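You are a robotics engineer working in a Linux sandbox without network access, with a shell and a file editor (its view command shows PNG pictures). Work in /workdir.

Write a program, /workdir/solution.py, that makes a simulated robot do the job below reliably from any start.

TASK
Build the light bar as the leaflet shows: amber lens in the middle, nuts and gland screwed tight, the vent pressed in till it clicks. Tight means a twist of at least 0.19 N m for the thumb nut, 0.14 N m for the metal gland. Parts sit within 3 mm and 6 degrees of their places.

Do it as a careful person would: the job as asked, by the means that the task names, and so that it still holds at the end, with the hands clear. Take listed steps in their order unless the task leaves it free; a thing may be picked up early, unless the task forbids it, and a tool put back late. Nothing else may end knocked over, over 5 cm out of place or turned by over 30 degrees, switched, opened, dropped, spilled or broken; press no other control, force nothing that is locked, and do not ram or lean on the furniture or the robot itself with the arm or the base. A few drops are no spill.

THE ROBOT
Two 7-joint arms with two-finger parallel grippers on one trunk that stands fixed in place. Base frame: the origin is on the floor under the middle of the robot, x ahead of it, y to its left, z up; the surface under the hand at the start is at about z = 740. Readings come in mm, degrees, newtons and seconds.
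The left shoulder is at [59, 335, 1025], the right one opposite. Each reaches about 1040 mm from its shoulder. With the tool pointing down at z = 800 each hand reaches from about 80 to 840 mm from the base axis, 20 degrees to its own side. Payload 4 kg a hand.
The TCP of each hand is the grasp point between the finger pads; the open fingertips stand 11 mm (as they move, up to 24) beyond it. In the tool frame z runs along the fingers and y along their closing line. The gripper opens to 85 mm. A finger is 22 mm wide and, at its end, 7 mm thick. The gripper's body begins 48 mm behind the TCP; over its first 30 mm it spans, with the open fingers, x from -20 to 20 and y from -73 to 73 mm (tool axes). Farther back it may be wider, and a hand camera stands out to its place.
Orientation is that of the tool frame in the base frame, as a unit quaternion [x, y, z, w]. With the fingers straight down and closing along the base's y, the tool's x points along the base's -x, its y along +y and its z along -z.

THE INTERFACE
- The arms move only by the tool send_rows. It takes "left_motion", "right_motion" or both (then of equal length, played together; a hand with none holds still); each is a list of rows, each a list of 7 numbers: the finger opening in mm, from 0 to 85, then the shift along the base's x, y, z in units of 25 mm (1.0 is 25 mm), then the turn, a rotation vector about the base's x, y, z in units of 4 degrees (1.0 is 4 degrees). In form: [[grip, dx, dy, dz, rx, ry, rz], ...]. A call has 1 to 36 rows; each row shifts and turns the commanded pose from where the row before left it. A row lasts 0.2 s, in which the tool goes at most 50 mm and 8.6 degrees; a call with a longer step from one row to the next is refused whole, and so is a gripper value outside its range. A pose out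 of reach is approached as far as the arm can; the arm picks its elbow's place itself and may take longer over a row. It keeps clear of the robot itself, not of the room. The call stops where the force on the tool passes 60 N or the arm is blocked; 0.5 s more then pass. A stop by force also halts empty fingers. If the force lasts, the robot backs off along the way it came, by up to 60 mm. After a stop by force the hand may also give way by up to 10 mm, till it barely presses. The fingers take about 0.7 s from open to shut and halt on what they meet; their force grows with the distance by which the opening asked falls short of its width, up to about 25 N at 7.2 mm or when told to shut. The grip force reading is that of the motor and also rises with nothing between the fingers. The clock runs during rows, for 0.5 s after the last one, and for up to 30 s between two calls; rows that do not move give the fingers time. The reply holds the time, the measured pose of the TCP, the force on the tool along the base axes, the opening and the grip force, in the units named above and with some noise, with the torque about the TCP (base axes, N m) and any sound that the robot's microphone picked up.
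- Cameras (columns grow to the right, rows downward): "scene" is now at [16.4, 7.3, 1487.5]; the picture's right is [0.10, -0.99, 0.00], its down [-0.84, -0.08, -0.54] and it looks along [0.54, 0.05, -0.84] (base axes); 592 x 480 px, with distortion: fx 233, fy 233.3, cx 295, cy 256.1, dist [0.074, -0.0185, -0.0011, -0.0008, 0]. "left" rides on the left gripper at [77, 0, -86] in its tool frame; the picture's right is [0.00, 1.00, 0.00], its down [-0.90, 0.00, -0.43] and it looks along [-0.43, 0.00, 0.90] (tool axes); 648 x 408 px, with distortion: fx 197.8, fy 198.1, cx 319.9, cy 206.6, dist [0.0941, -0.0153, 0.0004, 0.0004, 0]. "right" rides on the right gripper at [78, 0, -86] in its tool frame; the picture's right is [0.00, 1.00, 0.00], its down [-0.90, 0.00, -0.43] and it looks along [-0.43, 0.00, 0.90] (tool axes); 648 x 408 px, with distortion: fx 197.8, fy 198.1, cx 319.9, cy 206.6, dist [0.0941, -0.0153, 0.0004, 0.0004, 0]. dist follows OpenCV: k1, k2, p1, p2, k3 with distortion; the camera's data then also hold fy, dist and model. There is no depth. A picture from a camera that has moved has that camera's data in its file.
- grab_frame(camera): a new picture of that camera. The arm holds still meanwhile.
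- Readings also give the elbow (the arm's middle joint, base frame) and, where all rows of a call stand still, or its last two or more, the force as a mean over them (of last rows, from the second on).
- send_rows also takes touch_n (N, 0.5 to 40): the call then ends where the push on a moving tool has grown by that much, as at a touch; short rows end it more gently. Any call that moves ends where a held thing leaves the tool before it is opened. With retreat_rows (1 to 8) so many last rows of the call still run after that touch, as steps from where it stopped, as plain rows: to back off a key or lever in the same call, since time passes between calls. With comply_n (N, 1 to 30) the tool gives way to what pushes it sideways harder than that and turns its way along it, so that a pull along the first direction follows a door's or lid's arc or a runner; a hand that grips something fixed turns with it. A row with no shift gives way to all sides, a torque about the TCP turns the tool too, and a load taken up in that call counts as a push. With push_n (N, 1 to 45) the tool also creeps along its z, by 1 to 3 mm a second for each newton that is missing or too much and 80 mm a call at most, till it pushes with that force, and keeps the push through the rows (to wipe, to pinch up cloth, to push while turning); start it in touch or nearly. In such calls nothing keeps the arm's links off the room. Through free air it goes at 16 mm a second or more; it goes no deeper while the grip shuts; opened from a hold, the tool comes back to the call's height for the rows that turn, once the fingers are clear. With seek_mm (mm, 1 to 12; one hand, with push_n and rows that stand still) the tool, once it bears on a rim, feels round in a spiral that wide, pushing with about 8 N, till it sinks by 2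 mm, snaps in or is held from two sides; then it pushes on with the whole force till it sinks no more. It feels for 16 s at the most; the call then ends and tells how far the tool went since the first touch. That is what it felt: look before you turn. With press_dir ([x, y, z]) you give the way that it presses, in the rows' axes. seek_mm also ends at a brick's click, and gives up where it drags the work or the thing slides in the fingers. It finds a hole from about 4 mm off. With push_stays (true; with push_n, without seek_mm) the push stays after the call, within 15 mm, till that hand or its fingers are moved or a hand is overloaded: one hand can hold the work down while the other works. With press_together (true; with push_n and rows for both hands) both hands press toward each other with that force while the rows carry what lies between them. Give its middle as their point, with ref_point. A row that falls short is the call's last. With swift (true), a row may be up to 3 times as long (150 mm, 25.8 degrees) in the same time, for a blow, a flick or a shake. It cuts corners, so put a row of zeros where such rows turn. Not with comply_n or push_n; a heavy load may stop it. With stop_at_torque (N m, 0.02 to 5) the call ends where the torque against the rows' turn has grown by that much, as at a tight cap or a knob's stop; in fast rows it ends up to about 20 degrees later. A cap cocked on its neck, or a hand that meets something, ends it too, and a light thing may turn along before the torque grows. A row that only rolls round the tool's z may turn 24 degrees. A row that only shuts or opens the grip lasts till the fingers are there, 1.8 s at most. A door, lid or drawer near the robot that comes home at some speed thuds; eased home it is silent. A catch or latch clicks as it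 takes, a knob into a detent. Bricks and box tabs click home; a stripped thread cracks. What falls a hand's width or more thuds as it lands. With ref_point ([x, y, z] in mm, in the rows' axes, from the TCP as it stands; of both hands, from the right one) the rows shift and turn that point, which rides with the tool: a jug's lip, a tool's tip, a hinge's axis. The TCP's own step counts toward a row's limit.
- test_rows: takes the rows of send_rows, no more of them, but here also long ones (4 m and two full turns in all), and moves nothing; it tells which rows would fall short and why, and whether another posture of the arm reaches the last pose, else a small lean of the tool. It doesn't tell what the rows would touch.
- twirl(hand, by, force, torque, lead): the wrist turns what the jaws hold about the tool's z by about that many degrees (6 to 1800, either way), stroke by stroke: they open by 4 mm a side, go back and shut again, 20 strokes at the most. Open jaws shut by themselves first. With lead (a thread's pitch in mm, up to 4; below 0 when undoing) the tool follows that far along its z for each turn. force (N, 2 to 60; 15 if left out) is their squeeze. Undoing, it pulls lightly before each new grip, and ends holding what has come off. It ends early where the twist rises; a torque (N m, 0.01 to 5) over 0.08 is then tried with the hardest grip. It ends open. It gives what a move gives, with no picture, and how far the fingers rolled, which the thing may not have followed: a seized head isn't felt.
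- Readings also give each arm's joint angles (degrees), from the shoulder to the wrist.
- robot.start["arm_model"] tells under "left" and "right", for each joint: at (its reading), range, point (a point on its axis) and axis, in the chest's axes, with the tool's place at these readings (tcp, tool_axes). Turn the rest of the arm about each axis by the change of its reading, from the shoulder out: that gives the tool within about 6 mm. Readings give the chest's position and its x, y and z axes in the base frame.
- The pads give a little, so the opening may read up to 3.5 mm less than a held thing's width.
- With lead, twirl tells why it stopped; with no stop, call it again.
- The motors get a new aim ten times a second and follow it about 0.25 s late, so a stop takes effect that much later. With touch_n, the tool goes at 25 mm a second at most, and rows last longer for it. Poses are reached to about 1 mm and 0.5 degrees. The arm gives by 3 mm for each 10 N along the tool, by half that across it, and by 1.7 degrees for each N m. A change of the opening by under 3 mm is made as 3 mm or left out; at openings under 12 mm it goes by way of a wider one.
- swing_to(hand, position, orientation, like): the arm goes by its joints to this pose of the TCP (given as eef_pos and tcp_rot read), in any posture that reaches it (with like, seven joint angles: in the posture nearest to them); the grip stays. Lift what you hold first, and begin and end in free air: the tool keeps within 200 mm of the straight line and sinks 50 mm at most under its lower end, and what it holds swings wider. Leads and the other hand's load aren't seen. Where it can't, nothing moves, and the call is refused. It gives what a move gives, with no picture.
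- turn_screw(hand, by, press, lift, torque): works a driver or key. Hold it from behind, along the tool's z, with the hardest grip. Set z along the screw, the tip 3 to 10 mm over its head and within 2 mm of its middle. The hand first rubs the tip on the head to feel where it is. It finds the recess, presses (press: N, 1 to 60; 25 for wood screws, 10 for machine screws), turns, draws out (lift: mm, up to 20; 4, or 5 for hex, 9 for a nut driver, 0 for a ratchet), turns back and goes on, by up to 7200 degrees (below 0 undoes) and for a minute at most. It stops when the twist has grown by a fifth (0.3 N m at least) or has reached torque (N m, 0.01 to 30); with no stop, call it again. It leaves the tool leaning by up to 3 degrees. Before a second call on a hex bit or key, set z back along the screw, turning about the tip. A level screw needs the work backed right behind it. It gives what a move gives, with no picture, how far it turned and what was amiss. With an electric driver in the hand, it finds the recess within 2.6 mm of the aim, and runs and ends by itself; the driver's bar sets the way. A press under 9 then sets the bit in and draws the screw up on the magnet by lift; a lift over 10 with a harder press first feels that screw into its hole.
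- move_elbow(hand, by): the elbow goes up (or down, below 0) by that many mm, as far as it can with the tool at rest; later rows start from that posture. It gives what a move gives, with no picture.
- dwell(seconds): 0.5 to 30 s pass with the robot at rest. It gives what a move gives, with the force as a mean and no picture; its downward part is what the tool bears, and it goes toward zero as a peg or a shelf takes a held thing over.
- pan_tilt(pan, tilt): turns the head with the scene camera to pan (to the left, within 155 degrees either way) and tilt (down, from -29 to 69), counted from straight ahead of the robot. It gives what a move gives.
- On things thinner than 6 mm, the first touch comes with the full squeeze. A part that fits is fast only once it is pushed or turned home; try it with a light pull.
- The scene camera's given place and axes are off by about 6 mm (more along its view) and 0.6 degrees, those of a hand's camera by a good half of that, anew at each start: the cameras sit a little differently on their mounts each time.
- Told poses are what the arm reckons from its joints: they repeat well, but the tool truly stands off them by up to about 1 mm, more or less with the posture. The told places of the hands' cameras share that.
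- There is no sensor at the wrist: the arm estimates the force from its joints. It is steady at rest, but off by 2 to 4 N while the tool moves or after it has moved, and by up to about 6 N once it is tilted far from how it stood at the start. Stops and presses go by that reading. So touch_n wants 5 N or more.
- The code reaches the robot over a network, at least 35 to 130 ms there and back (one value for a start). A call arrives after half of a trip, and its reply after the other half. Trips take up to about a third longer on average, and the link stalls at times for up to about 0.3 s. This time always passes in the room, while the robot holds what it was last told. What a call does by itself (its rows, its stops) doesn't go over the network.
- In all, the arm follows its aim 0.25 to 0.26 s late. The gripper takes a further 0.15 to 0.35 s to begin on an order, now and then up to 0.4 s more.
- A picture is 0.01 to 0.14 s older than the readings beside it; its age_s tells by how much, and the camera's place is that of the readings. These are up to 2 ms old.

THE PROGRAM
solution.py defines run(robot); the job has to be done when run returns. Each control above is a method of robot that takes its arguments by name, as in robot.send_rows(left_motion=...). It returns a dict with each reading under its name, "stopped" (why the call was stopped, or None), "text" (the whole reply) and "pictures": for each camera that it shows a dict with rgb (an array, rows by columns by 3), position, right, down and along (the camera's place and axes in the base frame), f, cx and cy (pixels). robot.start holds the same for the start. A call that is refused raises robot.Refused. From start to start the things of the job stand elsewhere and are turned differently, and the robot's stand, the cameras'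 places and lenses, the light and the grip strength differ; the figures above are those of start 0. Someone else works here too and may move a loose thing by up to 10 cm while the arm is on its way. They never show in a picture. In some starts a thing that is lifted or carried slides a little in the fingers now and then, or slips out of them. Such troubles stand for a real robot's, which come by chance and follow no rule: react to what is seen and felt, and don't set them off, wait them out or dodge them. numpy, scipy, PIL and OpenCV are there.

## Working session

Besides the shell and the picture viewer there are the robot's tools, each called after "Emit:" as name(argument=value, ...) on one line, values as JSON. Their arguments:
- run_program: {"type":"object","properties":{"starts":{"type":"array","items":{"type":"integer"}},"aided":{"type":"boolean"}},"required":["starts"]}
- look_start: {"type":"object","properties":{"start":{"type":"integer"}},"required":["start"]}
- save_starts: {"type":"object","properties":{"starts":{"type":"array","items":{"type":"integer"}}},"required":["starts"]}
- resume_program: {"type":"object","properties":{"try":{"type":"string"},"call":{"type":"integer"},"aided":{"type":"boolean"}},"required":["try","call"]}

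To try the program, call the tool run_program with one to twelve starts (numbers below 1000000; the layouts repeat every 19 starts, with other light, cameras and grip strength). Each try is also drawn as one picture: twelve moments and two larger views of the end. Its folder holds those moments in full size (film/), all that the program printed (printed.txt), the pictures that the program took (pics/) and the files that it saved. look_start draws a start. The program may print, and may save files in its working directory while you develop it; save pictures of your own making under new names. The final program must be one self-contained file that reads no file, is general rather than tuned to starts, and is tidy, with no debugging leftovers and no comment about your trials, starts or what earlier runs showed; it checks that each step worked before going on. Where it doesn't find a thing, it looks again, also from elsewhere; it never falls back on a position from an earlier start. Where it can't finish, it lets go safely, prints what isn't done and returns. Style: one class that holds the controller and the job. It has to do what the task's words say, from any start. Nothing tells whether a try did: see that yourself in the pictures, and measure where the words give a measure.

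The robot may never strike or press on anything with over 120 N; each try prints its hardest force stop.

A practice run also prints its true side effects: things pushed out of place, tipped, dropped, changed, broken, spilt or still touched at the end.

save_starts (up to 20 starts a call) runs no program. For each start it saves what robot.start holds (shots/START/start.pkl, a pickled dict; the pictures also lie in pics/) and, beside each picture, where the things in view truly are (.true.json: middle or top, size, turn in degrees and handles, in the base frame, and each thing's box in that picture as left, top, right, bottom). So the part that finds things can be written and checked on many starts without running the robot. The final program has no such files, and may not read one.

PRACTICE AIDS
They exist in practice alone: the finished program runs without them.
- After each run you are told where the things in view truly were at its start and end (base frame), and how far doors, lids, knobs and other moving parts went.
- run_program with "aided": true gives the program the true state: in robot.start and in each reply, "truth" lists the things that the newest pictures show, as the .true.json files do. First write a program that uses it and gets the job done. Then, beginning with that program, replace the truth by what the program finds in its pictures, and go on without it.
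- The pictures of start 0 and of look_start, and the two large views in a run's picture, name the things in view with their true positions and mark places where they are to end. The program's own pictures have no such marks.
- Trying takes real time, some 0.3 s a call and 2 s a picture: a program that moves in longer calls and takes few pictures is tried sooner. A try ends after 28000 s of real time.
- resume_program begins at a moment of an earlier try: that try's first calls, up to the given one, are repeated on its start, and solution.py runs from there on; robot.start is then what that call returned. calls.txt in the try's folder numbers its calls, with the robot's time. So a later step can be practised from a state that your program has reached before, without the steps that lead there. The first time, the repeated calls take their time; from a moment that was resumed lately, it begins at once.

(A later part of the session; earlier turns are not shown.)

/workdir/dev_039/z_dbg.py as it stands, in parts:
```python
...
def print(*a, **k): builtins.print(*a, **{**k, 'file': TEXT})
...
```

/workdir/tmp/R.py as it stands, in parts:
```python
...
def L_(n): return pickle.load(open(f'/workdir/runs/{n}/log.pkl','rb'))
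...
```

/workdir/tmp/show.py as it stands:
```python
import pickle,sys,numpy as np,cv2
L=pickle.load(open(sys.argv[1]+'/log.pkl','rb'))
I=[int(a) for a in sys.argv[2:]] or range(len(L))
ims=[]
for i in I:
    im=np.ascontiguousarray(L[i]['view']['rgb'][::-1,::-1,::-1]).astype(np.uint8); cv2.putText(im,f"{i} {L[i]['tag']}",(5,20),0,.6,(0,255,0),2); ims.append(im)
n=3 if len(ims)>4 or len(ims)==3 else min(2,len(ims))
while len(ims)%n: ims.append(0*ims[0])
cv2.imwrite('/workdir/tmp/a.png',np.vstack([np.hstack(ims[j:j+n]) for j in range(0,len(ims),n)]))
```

Emit:
run_program(starts=[42,44,46,50], aided=true)

```text
start 42: the program ran to its end; ended at 1676 s after 898 calls; force stops 1, the hardest at 68 N; side effects: none; picture: runs/040_start42/film.png
truly, at the start (base frame, mm): finned lamp base middle [575.0, -2.0, 759.0], turned -90.0 degrees; potted driver middle [499.0, 218.0, 751.0], turned 42.0 degrees; led module middle [423.0, 364.0, 744.0], turned -90.0 degrees; reflector cup middle [588.0, 373.0, 752.0], turned 95.0 degrees; flood lens middle [525.0, 370.0, 749.0], turned 26.0 degrees; led module middle [460.0, 292.0, 744.0], turned -101.0 degrees; reflector cup middle [705.0, 285.0, 752.0], turned -45.0 degrees; amber lens middle [535.0, 509.0, 749.0], turned -128.0 degrees; led module middle [416.0, 193.0, 744.0], turned 14.0 degrees; reflector cup middle [776.0, 395.0, 752.0], turned 89.0 degrees; flood lens middle [599.0, 227.0, 749.0], turned -92.0 degrees; lamp gasket middle [457.0, 9.0, 754.0], turned -94.0 degrees; lamp hood middle [701.0, 37.0, 761.0], turned 90.0 degrees; thumb nut middle [490.0, -207.0, 749.0], turned 144.0 degrees; thumb nut middle [500.0, -387.0, 749.0], turned 99.0 degrees; thumb nut middle [537.0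, -320.0, 749.0], turned -105.0 degrees
truly, at the end (base frame, mm): finned lamp base middle [575.0, -2.0, 759.0], turned -90.0 degrees; potted driver middle [576.0, 102.0, 775.0], turned -90.0 degrees; led module middle [575.0, 8.0, 768.0], turned 91.0 degrees; reflector cup middle [576.0, 55.0, 778.0], turned 46.0 degrees; flood lens middle [525.0, 370.0, 749.0], turned 26.0 degrees; led module middle [575.0, -39.0, 768.0], turned 90.0 degrees; reflector cup middle [574.0, -37.0, 780.0], turned -120.0 degrees; amber lens middle [535.0, 509.0, 749.0], turned -128.0 degrees; led module middle [576.0, 55.0, 768.0], turned -91.0 degrees; reflector cup middle [576.0, 8.0, 778.0], turned 15.0 degrees; flood lens middle [599.0, 227.0, 749.0], turned -92.0 degrees; lamp gasket middle [457.0, 9.0, 754.0], turned -94.0 degrees; lamp hood middle [701.0, 37.0, 761.0], turned 90.0 degrees; thumb nut middle [490.0, -207.0, 749.0], turned 144.0 degrees; thumb nut middle [500.0, -387.0, 749.0], turned 99.0 degrees; thumb nut middle [537.0, -320.0, 749.0], turned -105.0 degrees
14 setbacks; Not done: cup, flood, amber, flood, gasket, hood, nut, nut, nut, nut, gland, vent

start 44: the program ran to its end; ended at 2332 s after 1223 calls; force stops 0; side effects: none; picture: runs/040_start44/film.png
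truly, at the start (base frame, mm): finned lamp base middle [637.0, -51.0, 759.0], turned -89.0 degrees; potted driver middle [790.0, 219.0, 751.0], turned -110.0 degrees; led module middle [528.0, 420.0, 744.0], turned 126.0 degrees; reflector cup middle [512.0, 108.0, 752.0], turned -98.0 degrees; flood lens middle [559.0, 207.0, 749.0], turned -96.0 degrees; led module middle [455.0, 342.0, 744.0], turned -129.0 degrees; reflector cup middle [526.0, 320.0, 752.0], turned 40.0 degrees; amber lens middle [694.0, 401.0, 749.0], turned 170.0 degrees; led module middle [683.0, 180.0, 744.0], turned -116.0 degrees; reflector cup middle [716.0, 269.0, 752.0], turned -39.0 degrees; flood lens middle [834.0, 147.0, 749.0], turned -159.0 degrees; lamp gasket middle [504.0, -93.0, 754.0], turned -88.0 degrees; lamp hood middle [799.0, -82.0, 761.0], turned -96.0 degrees; thumb nut middle [536.0, -266.0, 749.0], turned 92.0 degrees; thumb nut middle [500.0, -380.0, 749.0], turned 36.0 degrees; thumb nut middle [419.0, -139.0, 749.0], turned 80.0 degrees
truly, at the end (base frame, mm): finned lamp base middle [637.0, -51.0, 759.0], turned -89.0 degrees; potted driver middle [636.0, 53.0, 775.0], turned 91.0 degrees; led module middle [637.0, -42.0, 768.0], turned 91.0 degrees; reflector cup middle [637.0, -88.0, 778.0], turned -11.0 degrees; flood lens middle [637.0, -88.0, 794.0], turned -146.0 degrees; led module middle [636.0, 5.0, 768.0], turned 91.0 degrees; reflector cup middle [636.0, -41.0, 778.0], turned -23.0 degrees; amber lens middle [636.0, -41.0, 794.0], turned 76.0 degrees; led module middle [637.0, -89.0, 768.0], turned 91.0 degrees; reflector cup middle [636.0, 5.0, 778.0], turned -109.0 degrees; flood lens middle [636.0, 6.0, 794.0], turned 125.0 degrees; lamp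 gasket middle [636.0, -20.0, 766.0], turned -89.0 degrees; lamp hood middle [799.0, -82.0, 761.0], turned -96.0 degrees; thumb nut middle [536.0, -266.0, 749.0], turned 92.0 degrees; thumb nut middle [500.0, -380.0, 749.0], turned 36.0 degrees; thumb nut middle [419.0, -139.0, 749.0], turned 80.0 degrees
18 setbacks; Not done: gasket, hood, nut, nut, nut, nut, gland, vent

start 46: the program ran to its end; ended at 1344 s after 555 calls; force stops 2, the hardest at 62 N; side effects: none; picture: runs/040_start46/film.png
truly, at the start (base frame, mm): finned lamp base middle [600.0, -9.0, 759.0], turned -88.0 degrees; potted driver middle [484.0, 525.0, 751.0], turned 160.0 degrees; led module middle [410.0, 419.0, 744.0], turned 164.0 degrees; reflector cup middle [634.0, 397.0, 752.0], turned 60.0 degrees; flood lens middle [612.0, 497.0, 749.0], turned -99.0 degrees; led module middle [615.0, 269.0, 744.0], turned -18.0 degrees; reflector cup middle [603.0, 333.0, 752.0], turned -105.0 degrees; amber lens middle [491.0, 386.0, 749.0], turned -1.0 degrees; led module middle [476.0, 205.0, 744.0], turned -99.0 degrees; reflector cup middle [781.0, 279.0, 752.0], turned 149.0 degrees; flood lens middle [448.0, 276.0, 749.0], turned -105.0 degrees; lamp gasket middle [482.0, -10.0, 754.0], turned -90.0 degrees; lamp hood middle [707.0, 19.0, 761.0], turned -90.0 degrees; thumb nut middle [456.0, -306.0, 749.0], turned 171.0 degrees; thumb nut middle [708.0, -192.0, 749.0], turned -127.0 degrees; thumb nut middle [377.0, -38.0, 749.0], turned 82.0 degrees
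truly, at the end (base frame, mm): finned lamp base middle [600.0, -9.0, 759.0], turned -88.0 degrees; potted driver middle [597.0, 95.0, 775.0], turned 92.0 degrees; led module middle [598.0, 48.0, 768.0], turned 91.0 degrees; reflector cup middle [634.0, 397.0, 752.0], turned 60.0 degrees; flood lens middle [612.0, 497.0, 749.0], turned -99.0 degrees; led module middle [601.0, 237.0, 759.0], turned -18.0 degrees; reflector cup middle [603.0, 333.0, 752.0], turned -105.0 degrees; amber lens middle [491.0, 386.0, 749.0], turned -1.0 degrees; led module middle [600.0, 0.0, 768.0], turned -88.0 degrees; reflector cup middle [781.0, 279.0, 752.0], turned 149.0 degrees; flood lens middle [448.0, 276.0, 749.0], turned -105.0 degrees; lamp gasket middle [482.0, -10.0, 754.0], turned -90.0 degrees; lamp hood middle [707.0, 19.0, 761.0], turned -90.0 degrees; thumb nut middle [456.0, -306.0, 749.0], turned 171.0 degrees; thumb nut middle [708.0, -192.0, 749.0], turned -127.0 degrees; thumb nut middle [377.0, -38.0, 749.0], turned 82.0 degrees
12 setbacks; Not done: module, cup, cup, cup, flood, amber, flood, gasket, hood, nut, nut, nut, nut, gland, vent

start 50: the program ran to its end; ended at 831 s after 563 calls; force stops 0; side effects: none; picture: runs/040_start50/film.png
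truly, at the start (base frame, mm): finned lamp base middle [516.0, 51.0, 759.0], turned -90.0 degrees; potted driver middle [522.0, 380.0, 751.0], turned -168.0 degrees; led module middle [355.0, 540.0, 744.0], turned 95.0 degrees; reflector cup middle [554.0, 454.0, 752.0], turned -94.0 degrees; flood lens middle [451.0, 347.0, 749.0], turned 128.0 degrees; led module middle [440.0, 412.0, 744.0], turned -13.0 degrees; reflector cup middle [625.0, 448.0, 752.0], turned 10.0 degrees; amber lens middle [371.0, 374.0, 749.0], turned 57.0 degrees; led module middle [363.0, 273.0, 744.0], turned -129.0 degrees; reflector cup middle [435.0, 491.0, 752.0], turned 104.0 degrees; flood lens middle [649.0, 241.0, 749.0], turned 73.0 degrees; lamp gasket middle [395.0, 50.0, 754.0], turned -90.0 degrees; lamp hood middle [661.0, 40.0, 761.0], turned 93.0 degrees; thumb nut middle [443.0, -199.0, 749.0], turned 123.0 degrees; thumb nut middle [322.0, -59.0, 749.0], turned -59.0 degrees; thumb nut middle [625.0, -156.0, 749.0], turned 107.0 degrees
truly, at the end (base frame, mm): finned lamp base middle [516.0, 51.0, 759.0], turned -90.0 degrees; potted driver middle [516.0, 156.0, 775.0], turned 90.0 degrees; led module middle [516.0, 61.0, 768.0], turned -90.0 degrees; reflector cup middle [516.0, 108.0, 778.0], turned -168.0 degrees; flood lens middle [451.0, 347.0, 749.0], turned 128.0 degrees; led module middle [516.0, 108.0, 768.0], turned -90.0 degrees; reflector cup middle [559.0, 329.0, 753.0], turned 117.0 degrees; amber lens middle [371.0, 374.0, 749.0], turned 57.0 degrees; led module middle [516.0, 14.0, 768.0], turned 90.0 degrees; reflector cup middle [435.0, 491.0, 752.0], turned 104.0 degrees; flood lens middle [649.0, 241.0, 749.0], turned 73.0 degrees; lamp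 gasket middle [395.0, 50.0, 754.0], turned -90.0 degrees; lamp hood middle [661.0, 40.0, 761.0], turned 93.0 degrees; thumb nut middle [443.0, -199.0, 749.0], turned 123.0 degrees; thumb nut middle [322.0, -59.0, 749.0], turned -59.0 degrees; thumb nut middle [625.0, -156.0, 749.0], turned 107.0 degrees
12 setbacks; Not done: cup, cup, cup, flood, amber, flood, gasket, hood, nut, nut, nut, nut, gland, vent
```

```bash
cd /workdir; for s in 42 44 46 50; do echo "=== $s"; awk '/^STEP/{n=0} {buf[n++]=$0} END{for(i=0;i<n;i++) print buf[i]}' runs/040_start$s/dev.txt | grep -v 'seat (.*[1-9].*) ' | cut -c1-190 | head -34; grep -E 'confirm' runs/040_start$s/dev.txt | awk '{printf "%s ",$NF}'; echo; done
```

```text
=== 42
STEP cup [36.8  0. ] 341
   [71 inspect]   inspect left cup [576.  11. 823.] ['cup', 'tipped cup'] []
   [72 inspect]   inspect left cup [705. 285. 740.] ['cup', 'cup', 'tipped cup', 'tipped cup'] [('cup', 704.8, 285.0, 739.6, 0.0, 0.62)]
   grasp left -15 z [ 0.  0. -1.] True 1.1
   [73 take:hover]   hover [-0.2  0.4  0. ] -0.0 0.51
   took cup err [-0.7 -0.2 -0.7] width 38.1
   [74 take:held]   [75 locate]   base left [575.6  -2.7 740. ] -90.3 0.92 190
   drop 0.0   [76 place] drop 0.0
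Setback: LET GO
   [77 shows]   confirm [ 0.5 -0.9] 0.25
   [78 inspect]   inspect right cup [575. -39. 821.] ['cup', 'tipped cup'] []
   [79 survey]   [80 survey]   [81 survey]   [82 inspect]   inspect left cup [608. 210. 740.] [] []
   [83 inspect]   inspect left cup [657. 688. 740.] [] []
   [84 inspect]   inspect left cup [518. 351. 740.] ['tipped cup'] [('tipped cup', 593.3, 231.9, 739.6, 140.0, 0.74)]
   [85 inspect]   inspect left tipped cup [593. 232. 740.] ['tipped cup'] [('tipped cup', 527.8, 363.7, 739.6, 295.0, 0.71)]
   [86 inspect]   inspect left tipped cup [528. 364. 740.] ['tipped cup'] [('tipped cup', 593.8, 232.5, 739.6, 130.0, 0.76)]
   [87 inspect]   inspect right cup [ 380. -170.  740.] ['cup', 'cup'] []
   [88 survey]   [89 inspect]   inspect left cup [732. 697. 740.] [] []
   [90 survey]   [91 survey]   [92 survey]   [93 inspect]   inspect right cup [ 352. -166.  740.] ['cup'] []
   [94 inspect]   inspect right cup [ 345. -340.  740.] [] []
   [95 inspect]   inspect left cup [345.  90. 740.] [] []
   [96 inspect]   inspect left cup [576. 695. 740.] [] []
   [97 inspect]   inspect left cup [872. 696. 740.] [] []
   [98 inspect]   inspect left cup [457.  46. 740.] ['cup', 'cup', 'cup', 'cup'] []
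   [99 inspect]   inspect right cup [343. -90. 740.] [] []
   [100 inspect]   inspect right cup [ 830. -224.  740.] ['cup', 'cup'] []
   [101 inspect]   inspect left cup [465. 699. 740.] [] []
   [102 inspect]   inspect left cup [896. 492. 740.] [] []
   stop at [ 900.9 -106.3  849.8] 559 86.8
Setback: the right hand was stopped: stopped in row 23 (right hand): the arm was blocked (hand on something outside); the commanded pose is now the measured one
   [103 survey]   [104 survey]   [105 survey]   [106 inspect]   inspect left cup [656. 688. 740.] [] []
   [107 inspect]   inspect left cup [518. 349. 740.] [] []
   [108 inspect]   inspect left cup [542. 362. 740.] [] []
   [109 survey]   [110 inspect]   inspect right cup [ 372. -176.  740.] ['cup', 'cup'] []
1.0 1.0 1.0 1.0 0.49 0.41 0.25 
=== 44
STEP gasket [-31.2   0. ] 579
   [105 inspect]   inspect right gasket [504. -93. 752.] ['gasket'] [('gasket', 504.5, -92.4, 752.4, 92.3, 1.0)]
   grasp right 92 z [ 0.  0. -1.] True 2.1
   [106 take:hover]   hover [-0.2 -0.8 -0.1] -0.0 1.0
   took gasket err [-0.   0.2  0. ] width 84.0
   [107 take:held]   [108 locate]   base right [637.2 -51.7 740.7] -89.4 0.89 76
   drop 0.0   [109 place] drop 0.0
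Setback: LET GO
   [110 shows]   confirm [0.2 0.1] 1.0
   [111 locate]   base right [637.7 -52.1 740.5] -89.59 0.33 68
   [112 inspect]   inspect right base [637. -52. 741.] [] []
   [113 inspect]   inspect left base [934. 112. 740.] [] []
   [114 survey]   [115 survey]   [116 survey]   [117 inspect]   inspect left base [363. 114. 740.] ['base', 'base'] []
   [118 inspect]   inspect left base [363. 437. 740.] [] []
   [119 inspect]   inspect right base [ 360. -157.  740.] [] []
   [120 inspect]   inspect right base [ 366. -444.  740.] ['base'] []
   [121 inspect]   inspect right base [ 377. -487.  740.] ['base'] []
   [122 inspect]   inspect left base [363. 300. 740.] ['base'] []
   [123 inspect]   inspect right base [ 365. -371.  740.] ['base'] []
   [124 inspect]   inspect left base [362. 348. 740.] ['base'] []
   [125 survey]   [126 survey]   [127 inspect]   inspect left base [943.  78. 740.] [] []
   [128 survey]   [129 survey]   [130 inspect]   inspect right base [367. -32. 740.] ['base', 'base'] []
   [131 inspect]   inspect right base [ 367. -296.  740.] ['base'] []
   [132 inspect]   inspect left base [363.   7. 740.] ['base', 'base'] []
   [133 inspect]   inspect left base [609. 672. 740.] ['base'] []
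   [134 inspect]   inspect left base [528. 733. 740.] ['base'] []
   [135 inspect]   inspect left base [425. 757. 740.] ['base'] []
   [136 survey]   [137 survey]   [138 survey]   [139 survey]   [140 inspect]   inspect right base [366. -99. 740.] ['base', 'base'] []
   [141 survey]   [142 survey]   [143 survey]Setback: no base in sight
   [144 locate]   base right [637.1 -52.  740.5] -89.43 0.34 71
   [145 inspect]   inspect right base [637. -52. 741.] [] []
   [146 inspect]   inspect left base [937. 107. 740.] [] []
   [147 survey]   [148 survey]   [149 survey]   [150 inspect]   inspect left base [363. 111. 740.] ['base', 'base'] []
   [151 inspect]   inspect right base [ 359. -150.  740.] [] []
1.0 1.0 1.0 1.0 0.55 0.63 0.55 1.0 1.0 1.0 1.0 
=== 46
STEP module [36.8  0. ] 285
   [51 inspect]   inspect left module [598.   2. 807.] [] []
   [52 survey]   [53 survey]   [54 survey]   [55 survey]   [56 survey]   [57 survey]   [58 survey]   [59 survey]   [60 survey]   [61 survey]   [62 survey]   [63 survey]   unflip right [-72.9
   unflipped [ 379.9 -539.8 1000.2] [-32.9, 13.0, 0.7, 100.5, -0.1, 66.5, 33.6]
   [64 survey]   [65 survey]Setback: no module in sight
   [66 survey]   [67 survey]   [68 survey]   [69 survey]   [70 survey]   [71 survey]   [72 survey]   [73 inspect]   inspect left module [899. 534. 740.] [] []
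   unflip left [153.0, -74.0, 141.9, 34.3, 35.9, 53.3, 3.5]
   unflipped [ 380.4  539.5 1000.1] [-35.8, 12.9, -2.8, 100.6, 0.7, 66.3, 32.8]
   [74 survey]   [75 survey]   [76 survey]   [77 survey]   [78 survey]   unflip right [-115.2, -44.3, -121.1, 82.0, -36.4, 50.0, -4.4]
   unflipped [ 379.7 -540.   999.8] [-32.4, 12.9, 1.5, 100.6, -0.6, 66.5, 34.0]
   [79 survey]   [80 survey]Setback: no module in sight
   [81 survey]   [82 survey]   [83 survey]   [84 survey]   [85 survey]   [86 survey]   [87 survey]   stop at [865.2 519.2 870.6] 659 85.2
Setback: the left hand was stopped: stopped in row 11 (left hand): the force on the tool passed its limit at 60 N (the readings are from after the stop); the commanded pose is now the measur
   [88 survey]   [89 survey]   [90 survey]   [91 survey]   unflip right [-117.6, -42.1, -127.2, 81.5, -29.6, 48.3, -9.3]
   unflipped [ 379.8 -540.1 1000.2] [-34.4, 13.2, -1.1, 100.2, 0.2, 66.9, 33.5]
   [92 survey]   [93 survey]   [94 survey]   [95 survey]   [96 survey]   stop at [872.8 514.8 862.4] 758 84.9
Setback: the left hand was stopped: stopped in row 11 (left hand): the force on the tool passed its limit at 62 N (the readings are from after the stop); the commanded pose is now the measur
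   [97 survey]   [98 survey]   [99 survey]   [100 survey]   [101 survey]   [102 survey]   [103 survey]   [104 survey]   unflip right [-117.3, -42.2, -126.7, 81.7, -30.2, 48.1, -9.1]
   unflipped [ 379.9 -539.6 1000. ] [-32.8, 12.7, 0.9, 100.8, -0.3, 66.2, 33.8]
   [105 survey]   [106 survey]   [107 survey]   [108 survey]   [109 survey]   [110 inspect]   inspect left module [900. 534. 740.] [] []
   [111 survey]Setback: no module in sight
   [112 survey]   [113 survey]   [114 survey]   unflip left [148.5, -34.2, 133.9, 93.8, 40.5, 41.7, -30.4]
   unflipped [379.5 539.7 999.8] [-37.1, 13.1, -4.5, 100.5, 1.1, 66.5, 32.3]
   [115 survey]   [116 survey]   [117 survey]   [118 survey]   unflip right [-118.5, -41.7, -128.5, 81.2, -28.9, 48.4, -9.6]
   unflipped [ 380.4 -539.7  999.6] [-32.7, 13.1, 0.9, 100.3, -0.3, 66.8, 33.7]
   [119 survey]   [120 survey]   [121 survey]   [122 survey]   [123 survey]   stop at [878.7 500.  862.1] 1040 83.1
Setback: the left hand was stopped: stopped in row 10 (left hand): the arm was blocked (hand on something outside); the commanded pose is now the measured one
   [124 survey]   [125 survey]   [126 survey]   [127 survey]   [128 survey]   [129 survey]   [130 survey]   [131 survey]   unflip right [-116.6, -42.7, -125.2, 81.8, -31.4, 48.7, -8.0]
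   unflipped [ 380.  -540.3  999.7] [-33.4, 13.1, 0.5, 100.5, -0.5, 66.6, 33.9]
   [132 survey]   [133 survey]   [134 survey]   [135 survey]   [136 survey]   [137 survey]Setback: no module in sight
   [138 survey]   [139 survey]   [140 survey]   unflip left [148.5, -35.2, 132.7, 93.7, 43.7, 42.1, -32.9]
   unflipped [379.7 540.4 999.7] [-35.5, 13.0, -2.5, 100.6, 0.7, 66.3, 32.8]
   [141 survey]   [142 survey]   [143 survey]   [144 survey]   unflip right [-117.5, -42.3, -126.8, 81.2, -30.0, 48.8, -8.7]
   unflipped [ 380.1 -539.3  999.8] [-33.7, 13.0, -0.1, 100.6, -0.3, 66.5, 33.6]
1.0 1.0 1.0 
=== 50
STEP cup [-57.2   0. ] 446
   [74 inspect]   inspect left cup [555. 455. 740.] ['cup', 'cup', 'tipped cup', 'tipped cup'] [('cup', 555.2, 453.3, 739.5, 0.0, 0.77), ('cup', 626.3, 447.8, 739.5, 0.0, 0.63)]
   grasp left -15 z [ 0.  0. -1.] True 1.5
   [75 take:hover]   hover [-0.4  0.1  0. ] -0.0 0.72
   took cup err [0.3 0.  0. ] width 37.2
   [76 take:held]   [77 locate]   base left [516.2  51.  739.9] -89.89 1.0 206
   drop 0.0   [78 place] drop 0.0
Setback: LET GO
   [79 shows]   confirm [ 0.7 -0.9] 0.12
   [80 inspect]   inspect left cup [516. 107. 820.] ['cup', 'cup'] []
   [81 inspect]   inspect left cup [626. 448. 740.] ['cup', 'tipped cup'] [('cup', 625.4, 448.2, 739.5, -0.0, 0.85)]
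   grasp left 0 z [ 0.  0. -1.] True 1.2
   [82 take:hover]   hover [-0.4 -0.1  0. ] -0.0 0.74
   took cup err [-0.1  0.   0.2] width 37.2
   [83 take:held]   [84 locate]   base left [516.5  51.  739.7] -89.91 1.0 206
   drop 0.0   [85 place] drop 0.0
   seat (0, 0) 15.7 err [ 0.5 -0.9 15.7] [-0.2 -0.2  0.1] 11.9
Setback: the cup does not go into its place
   [86 set_aside]   aside [560. 328. 740.] 0.0 0
   set down at [0.6 0.2 0.2]
   [87 inspect]   inspect left cup [560. 328. 740.] ['cup', 'tipped cup'] [('cup', 560.0, 328.3, 739.5, 0.0, 0.81)]
   grasp left 0 z [ 0.  0. -1.] True 1.1
   [88 take:hover]   hover [ 0.1 -0.2  0. ] 0.0 0.68
   took cup err [ 0.4 -0.1 -0.1] width 37.2
   [89 take:held]   [90 locate]   base left [516.4  50.9 740. ] -89.92 1.0 207
   drop 0.0   [91 place] drop 0.0
   seat (0, 0) 15.3 err [ 0.8 -0.4 15.3] [ 0.   0.  -0.1] 12.4
Setback: the cup does not go into its place
   [92 set_aside]   aside [632. 376. 740.] 0.0 0
   set down at [0.3 0.2 0.1]
   [93 inspect]   inspect left cup [632. 376. 740.] ['cup', 'tipped cup', 'tipped cup'] [('cup', 632.3, 376.0, 739.5, 0.0, 0.76)]
   grasp left -30 z [ 0.  0. -1.] True 1.6
   [94 take:hover]   hover [-0.4  0.2  0. ] -0.0 0.75
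   took cup err [ 0.1  0.1 -0.4] width 37.2
1.0 1.0 1.0 1.0 0.12 
```

```bash
cd /workdir/tmp && python3 - <<'E'
from R import *
L=L_('040_start46'); last=None
for i,e in enumerate(L[:60]):
    t=[(x['centre'],x['tilt']) for x in e['truth'] or [] if 'module' in x['name'] and x['centre'][0]>590 and x['centre'][1]>200]
    if t and t!=last: print(i,e['tag'],e['kind'],round(e['clock']),e['hand']['pos'].round(),t); last=t
L=L_('040_start50')
for i in (78,79,80,85,86): print(i,[(x['centre'],x['tilt']) for x in L[i]['truth'] if 'cup' in x['name'] and x['centre'][1]<200])
L=L_('040_start46')
names=set()
for e in L:
    for x in e['truth'] or []:
        if x['name'] not in names: names.add(x['name']); print(x['name'],x.get('centre'),x.get('size'))
E
sed -n 1,60p ../runs/040_start46/dev.txt | awk '/^STEP module/{n++} n>=1' | cut -c1-250 | head -30; python3 show.py ../runs/040_start46 73 110 36 52
```

```text
0 survey driver 15 [398. 129. 959.] [([615.0, 269.0, 744.0], 0)]
34 take:held module 202 [614. 269. 765.] [([615.0, 269.0, 745.0], 0)]
35 inspect module 212 [534. 149. 811.] [([601.0, 237.0, 759.0], 90)]
78 [([515.0, 110.0, 799.0], 0)]
79 [([514.0, 110.0, 781.0], 18)]
80 [([514.0, 110.0, 781.0], 18)]
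85 [([516.0, 108.0, 778.0], 0), ([516.0, 108.0, 799.0], 0)]
86 [([516.0, 108.0, 778.0], 0)]
finned lamp base [600.0, -9.0, 759.0] [346.0, 86.0, 38.0]
potted driver [484.0, 525.0, 751.0] [36.0, 47.0, 22.0]
led module [410.0, 419.0, 744.0] [38.0, 38.0, 9.0]
reflector cup [634.0, 397.0, 752.0] [38.0, 38.0, 25.0]
flood lens [612.0, 497.0, 749.0] [38.0, 38.0, 18.0]
amber lens [491.0, 386.0, 749.0] [38.0, 38.0, 18.0]
lamp gasket [482.0, -10.0, 754.0] [282.0, 84.0, 4.0]
lamp hood [707.0, 19.0, 761.0] [282.0, 84.0, 42.0]
thumb nut [456.0, -306.0, 749.0] [25.0, 25.0, 19.0]
STEP module [-57.2   0. ] 190
   [32 inspect]   inspect left module [614. 258. 739.] ['module'] [('module', 614.3, 269.7, 739.9, 162.3, 0.99)]
   grasp left -18 z [ 0.  0. -1.] True 1.7
   [33 take:hover]   hover [-0.2 -0.9  0. ] 0.1 0.94
   took module err [-0.1  0.6 -0.3] width 38.1
   [34 take:held]    heard: thud
   stop at [578.5 176.9 877.7] 206 28.5
Setback: the left hand was stopped: stopped in row 6 (left hand): the held thing left the tool; the commanded pose is now the measured one
   [35 inspect]   inspect left module [578. 177. 878.] [] []
   [36 inspect]   inspect left module [407. 418. 740.] ['module'] [('module', 408.1, 419.9, 739.9, -15.4, 0.91)]
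   grasp left -15 z [ 0.  0. -1.] True 1.5
   [37 take:hover]   hover [-0.1 -0.2  0. ] -0.2 0.96
   took module err [ 0.1 -0.8 -0.4] width 38.1
   [38 take:held]   [39 locate]   base left [599.2  -9.1 740.4] -88.08 0.97 201
   drop 0.0   [40 place] drop 0.0
Setback: LET GO
   [41 shows]   confirm [-0.1  0.5] 1.0
   [42 locate]   base left [599.   -9.  740.4] -88.04 0.94 194
STEP module [-10.2   0. ] 247
   [43 inspect]   inspect left module [597.  48. 808.] [] []
   [44 inspect]   inspect left module [474. 206. 740.] ['module'] [('module', 474.6, 205.8, 739.9, 81.2, 1.0)]
   grasp left -99 z [ 0.  0. -1.] True 2.3
   [45 take:hover]   hover [-0. -0.  0.] -0.1 0.95
   took module err [-0.3 -0.7 -0.3] width 38.1
   [46 take:held]   [47 locate]   base left [598.9  -8.9 740.2] -88.06 0.98 203
   drop 0.0   [48 place] drop 0.0
Setback: LET GO
   [49 shows]   confirm [ 0. -0.] 1.0
   [50 locate]   base left [598.9  -9.1 740.1] -88.08 0.94 194
STEP module [36.8  0. ] 285
```

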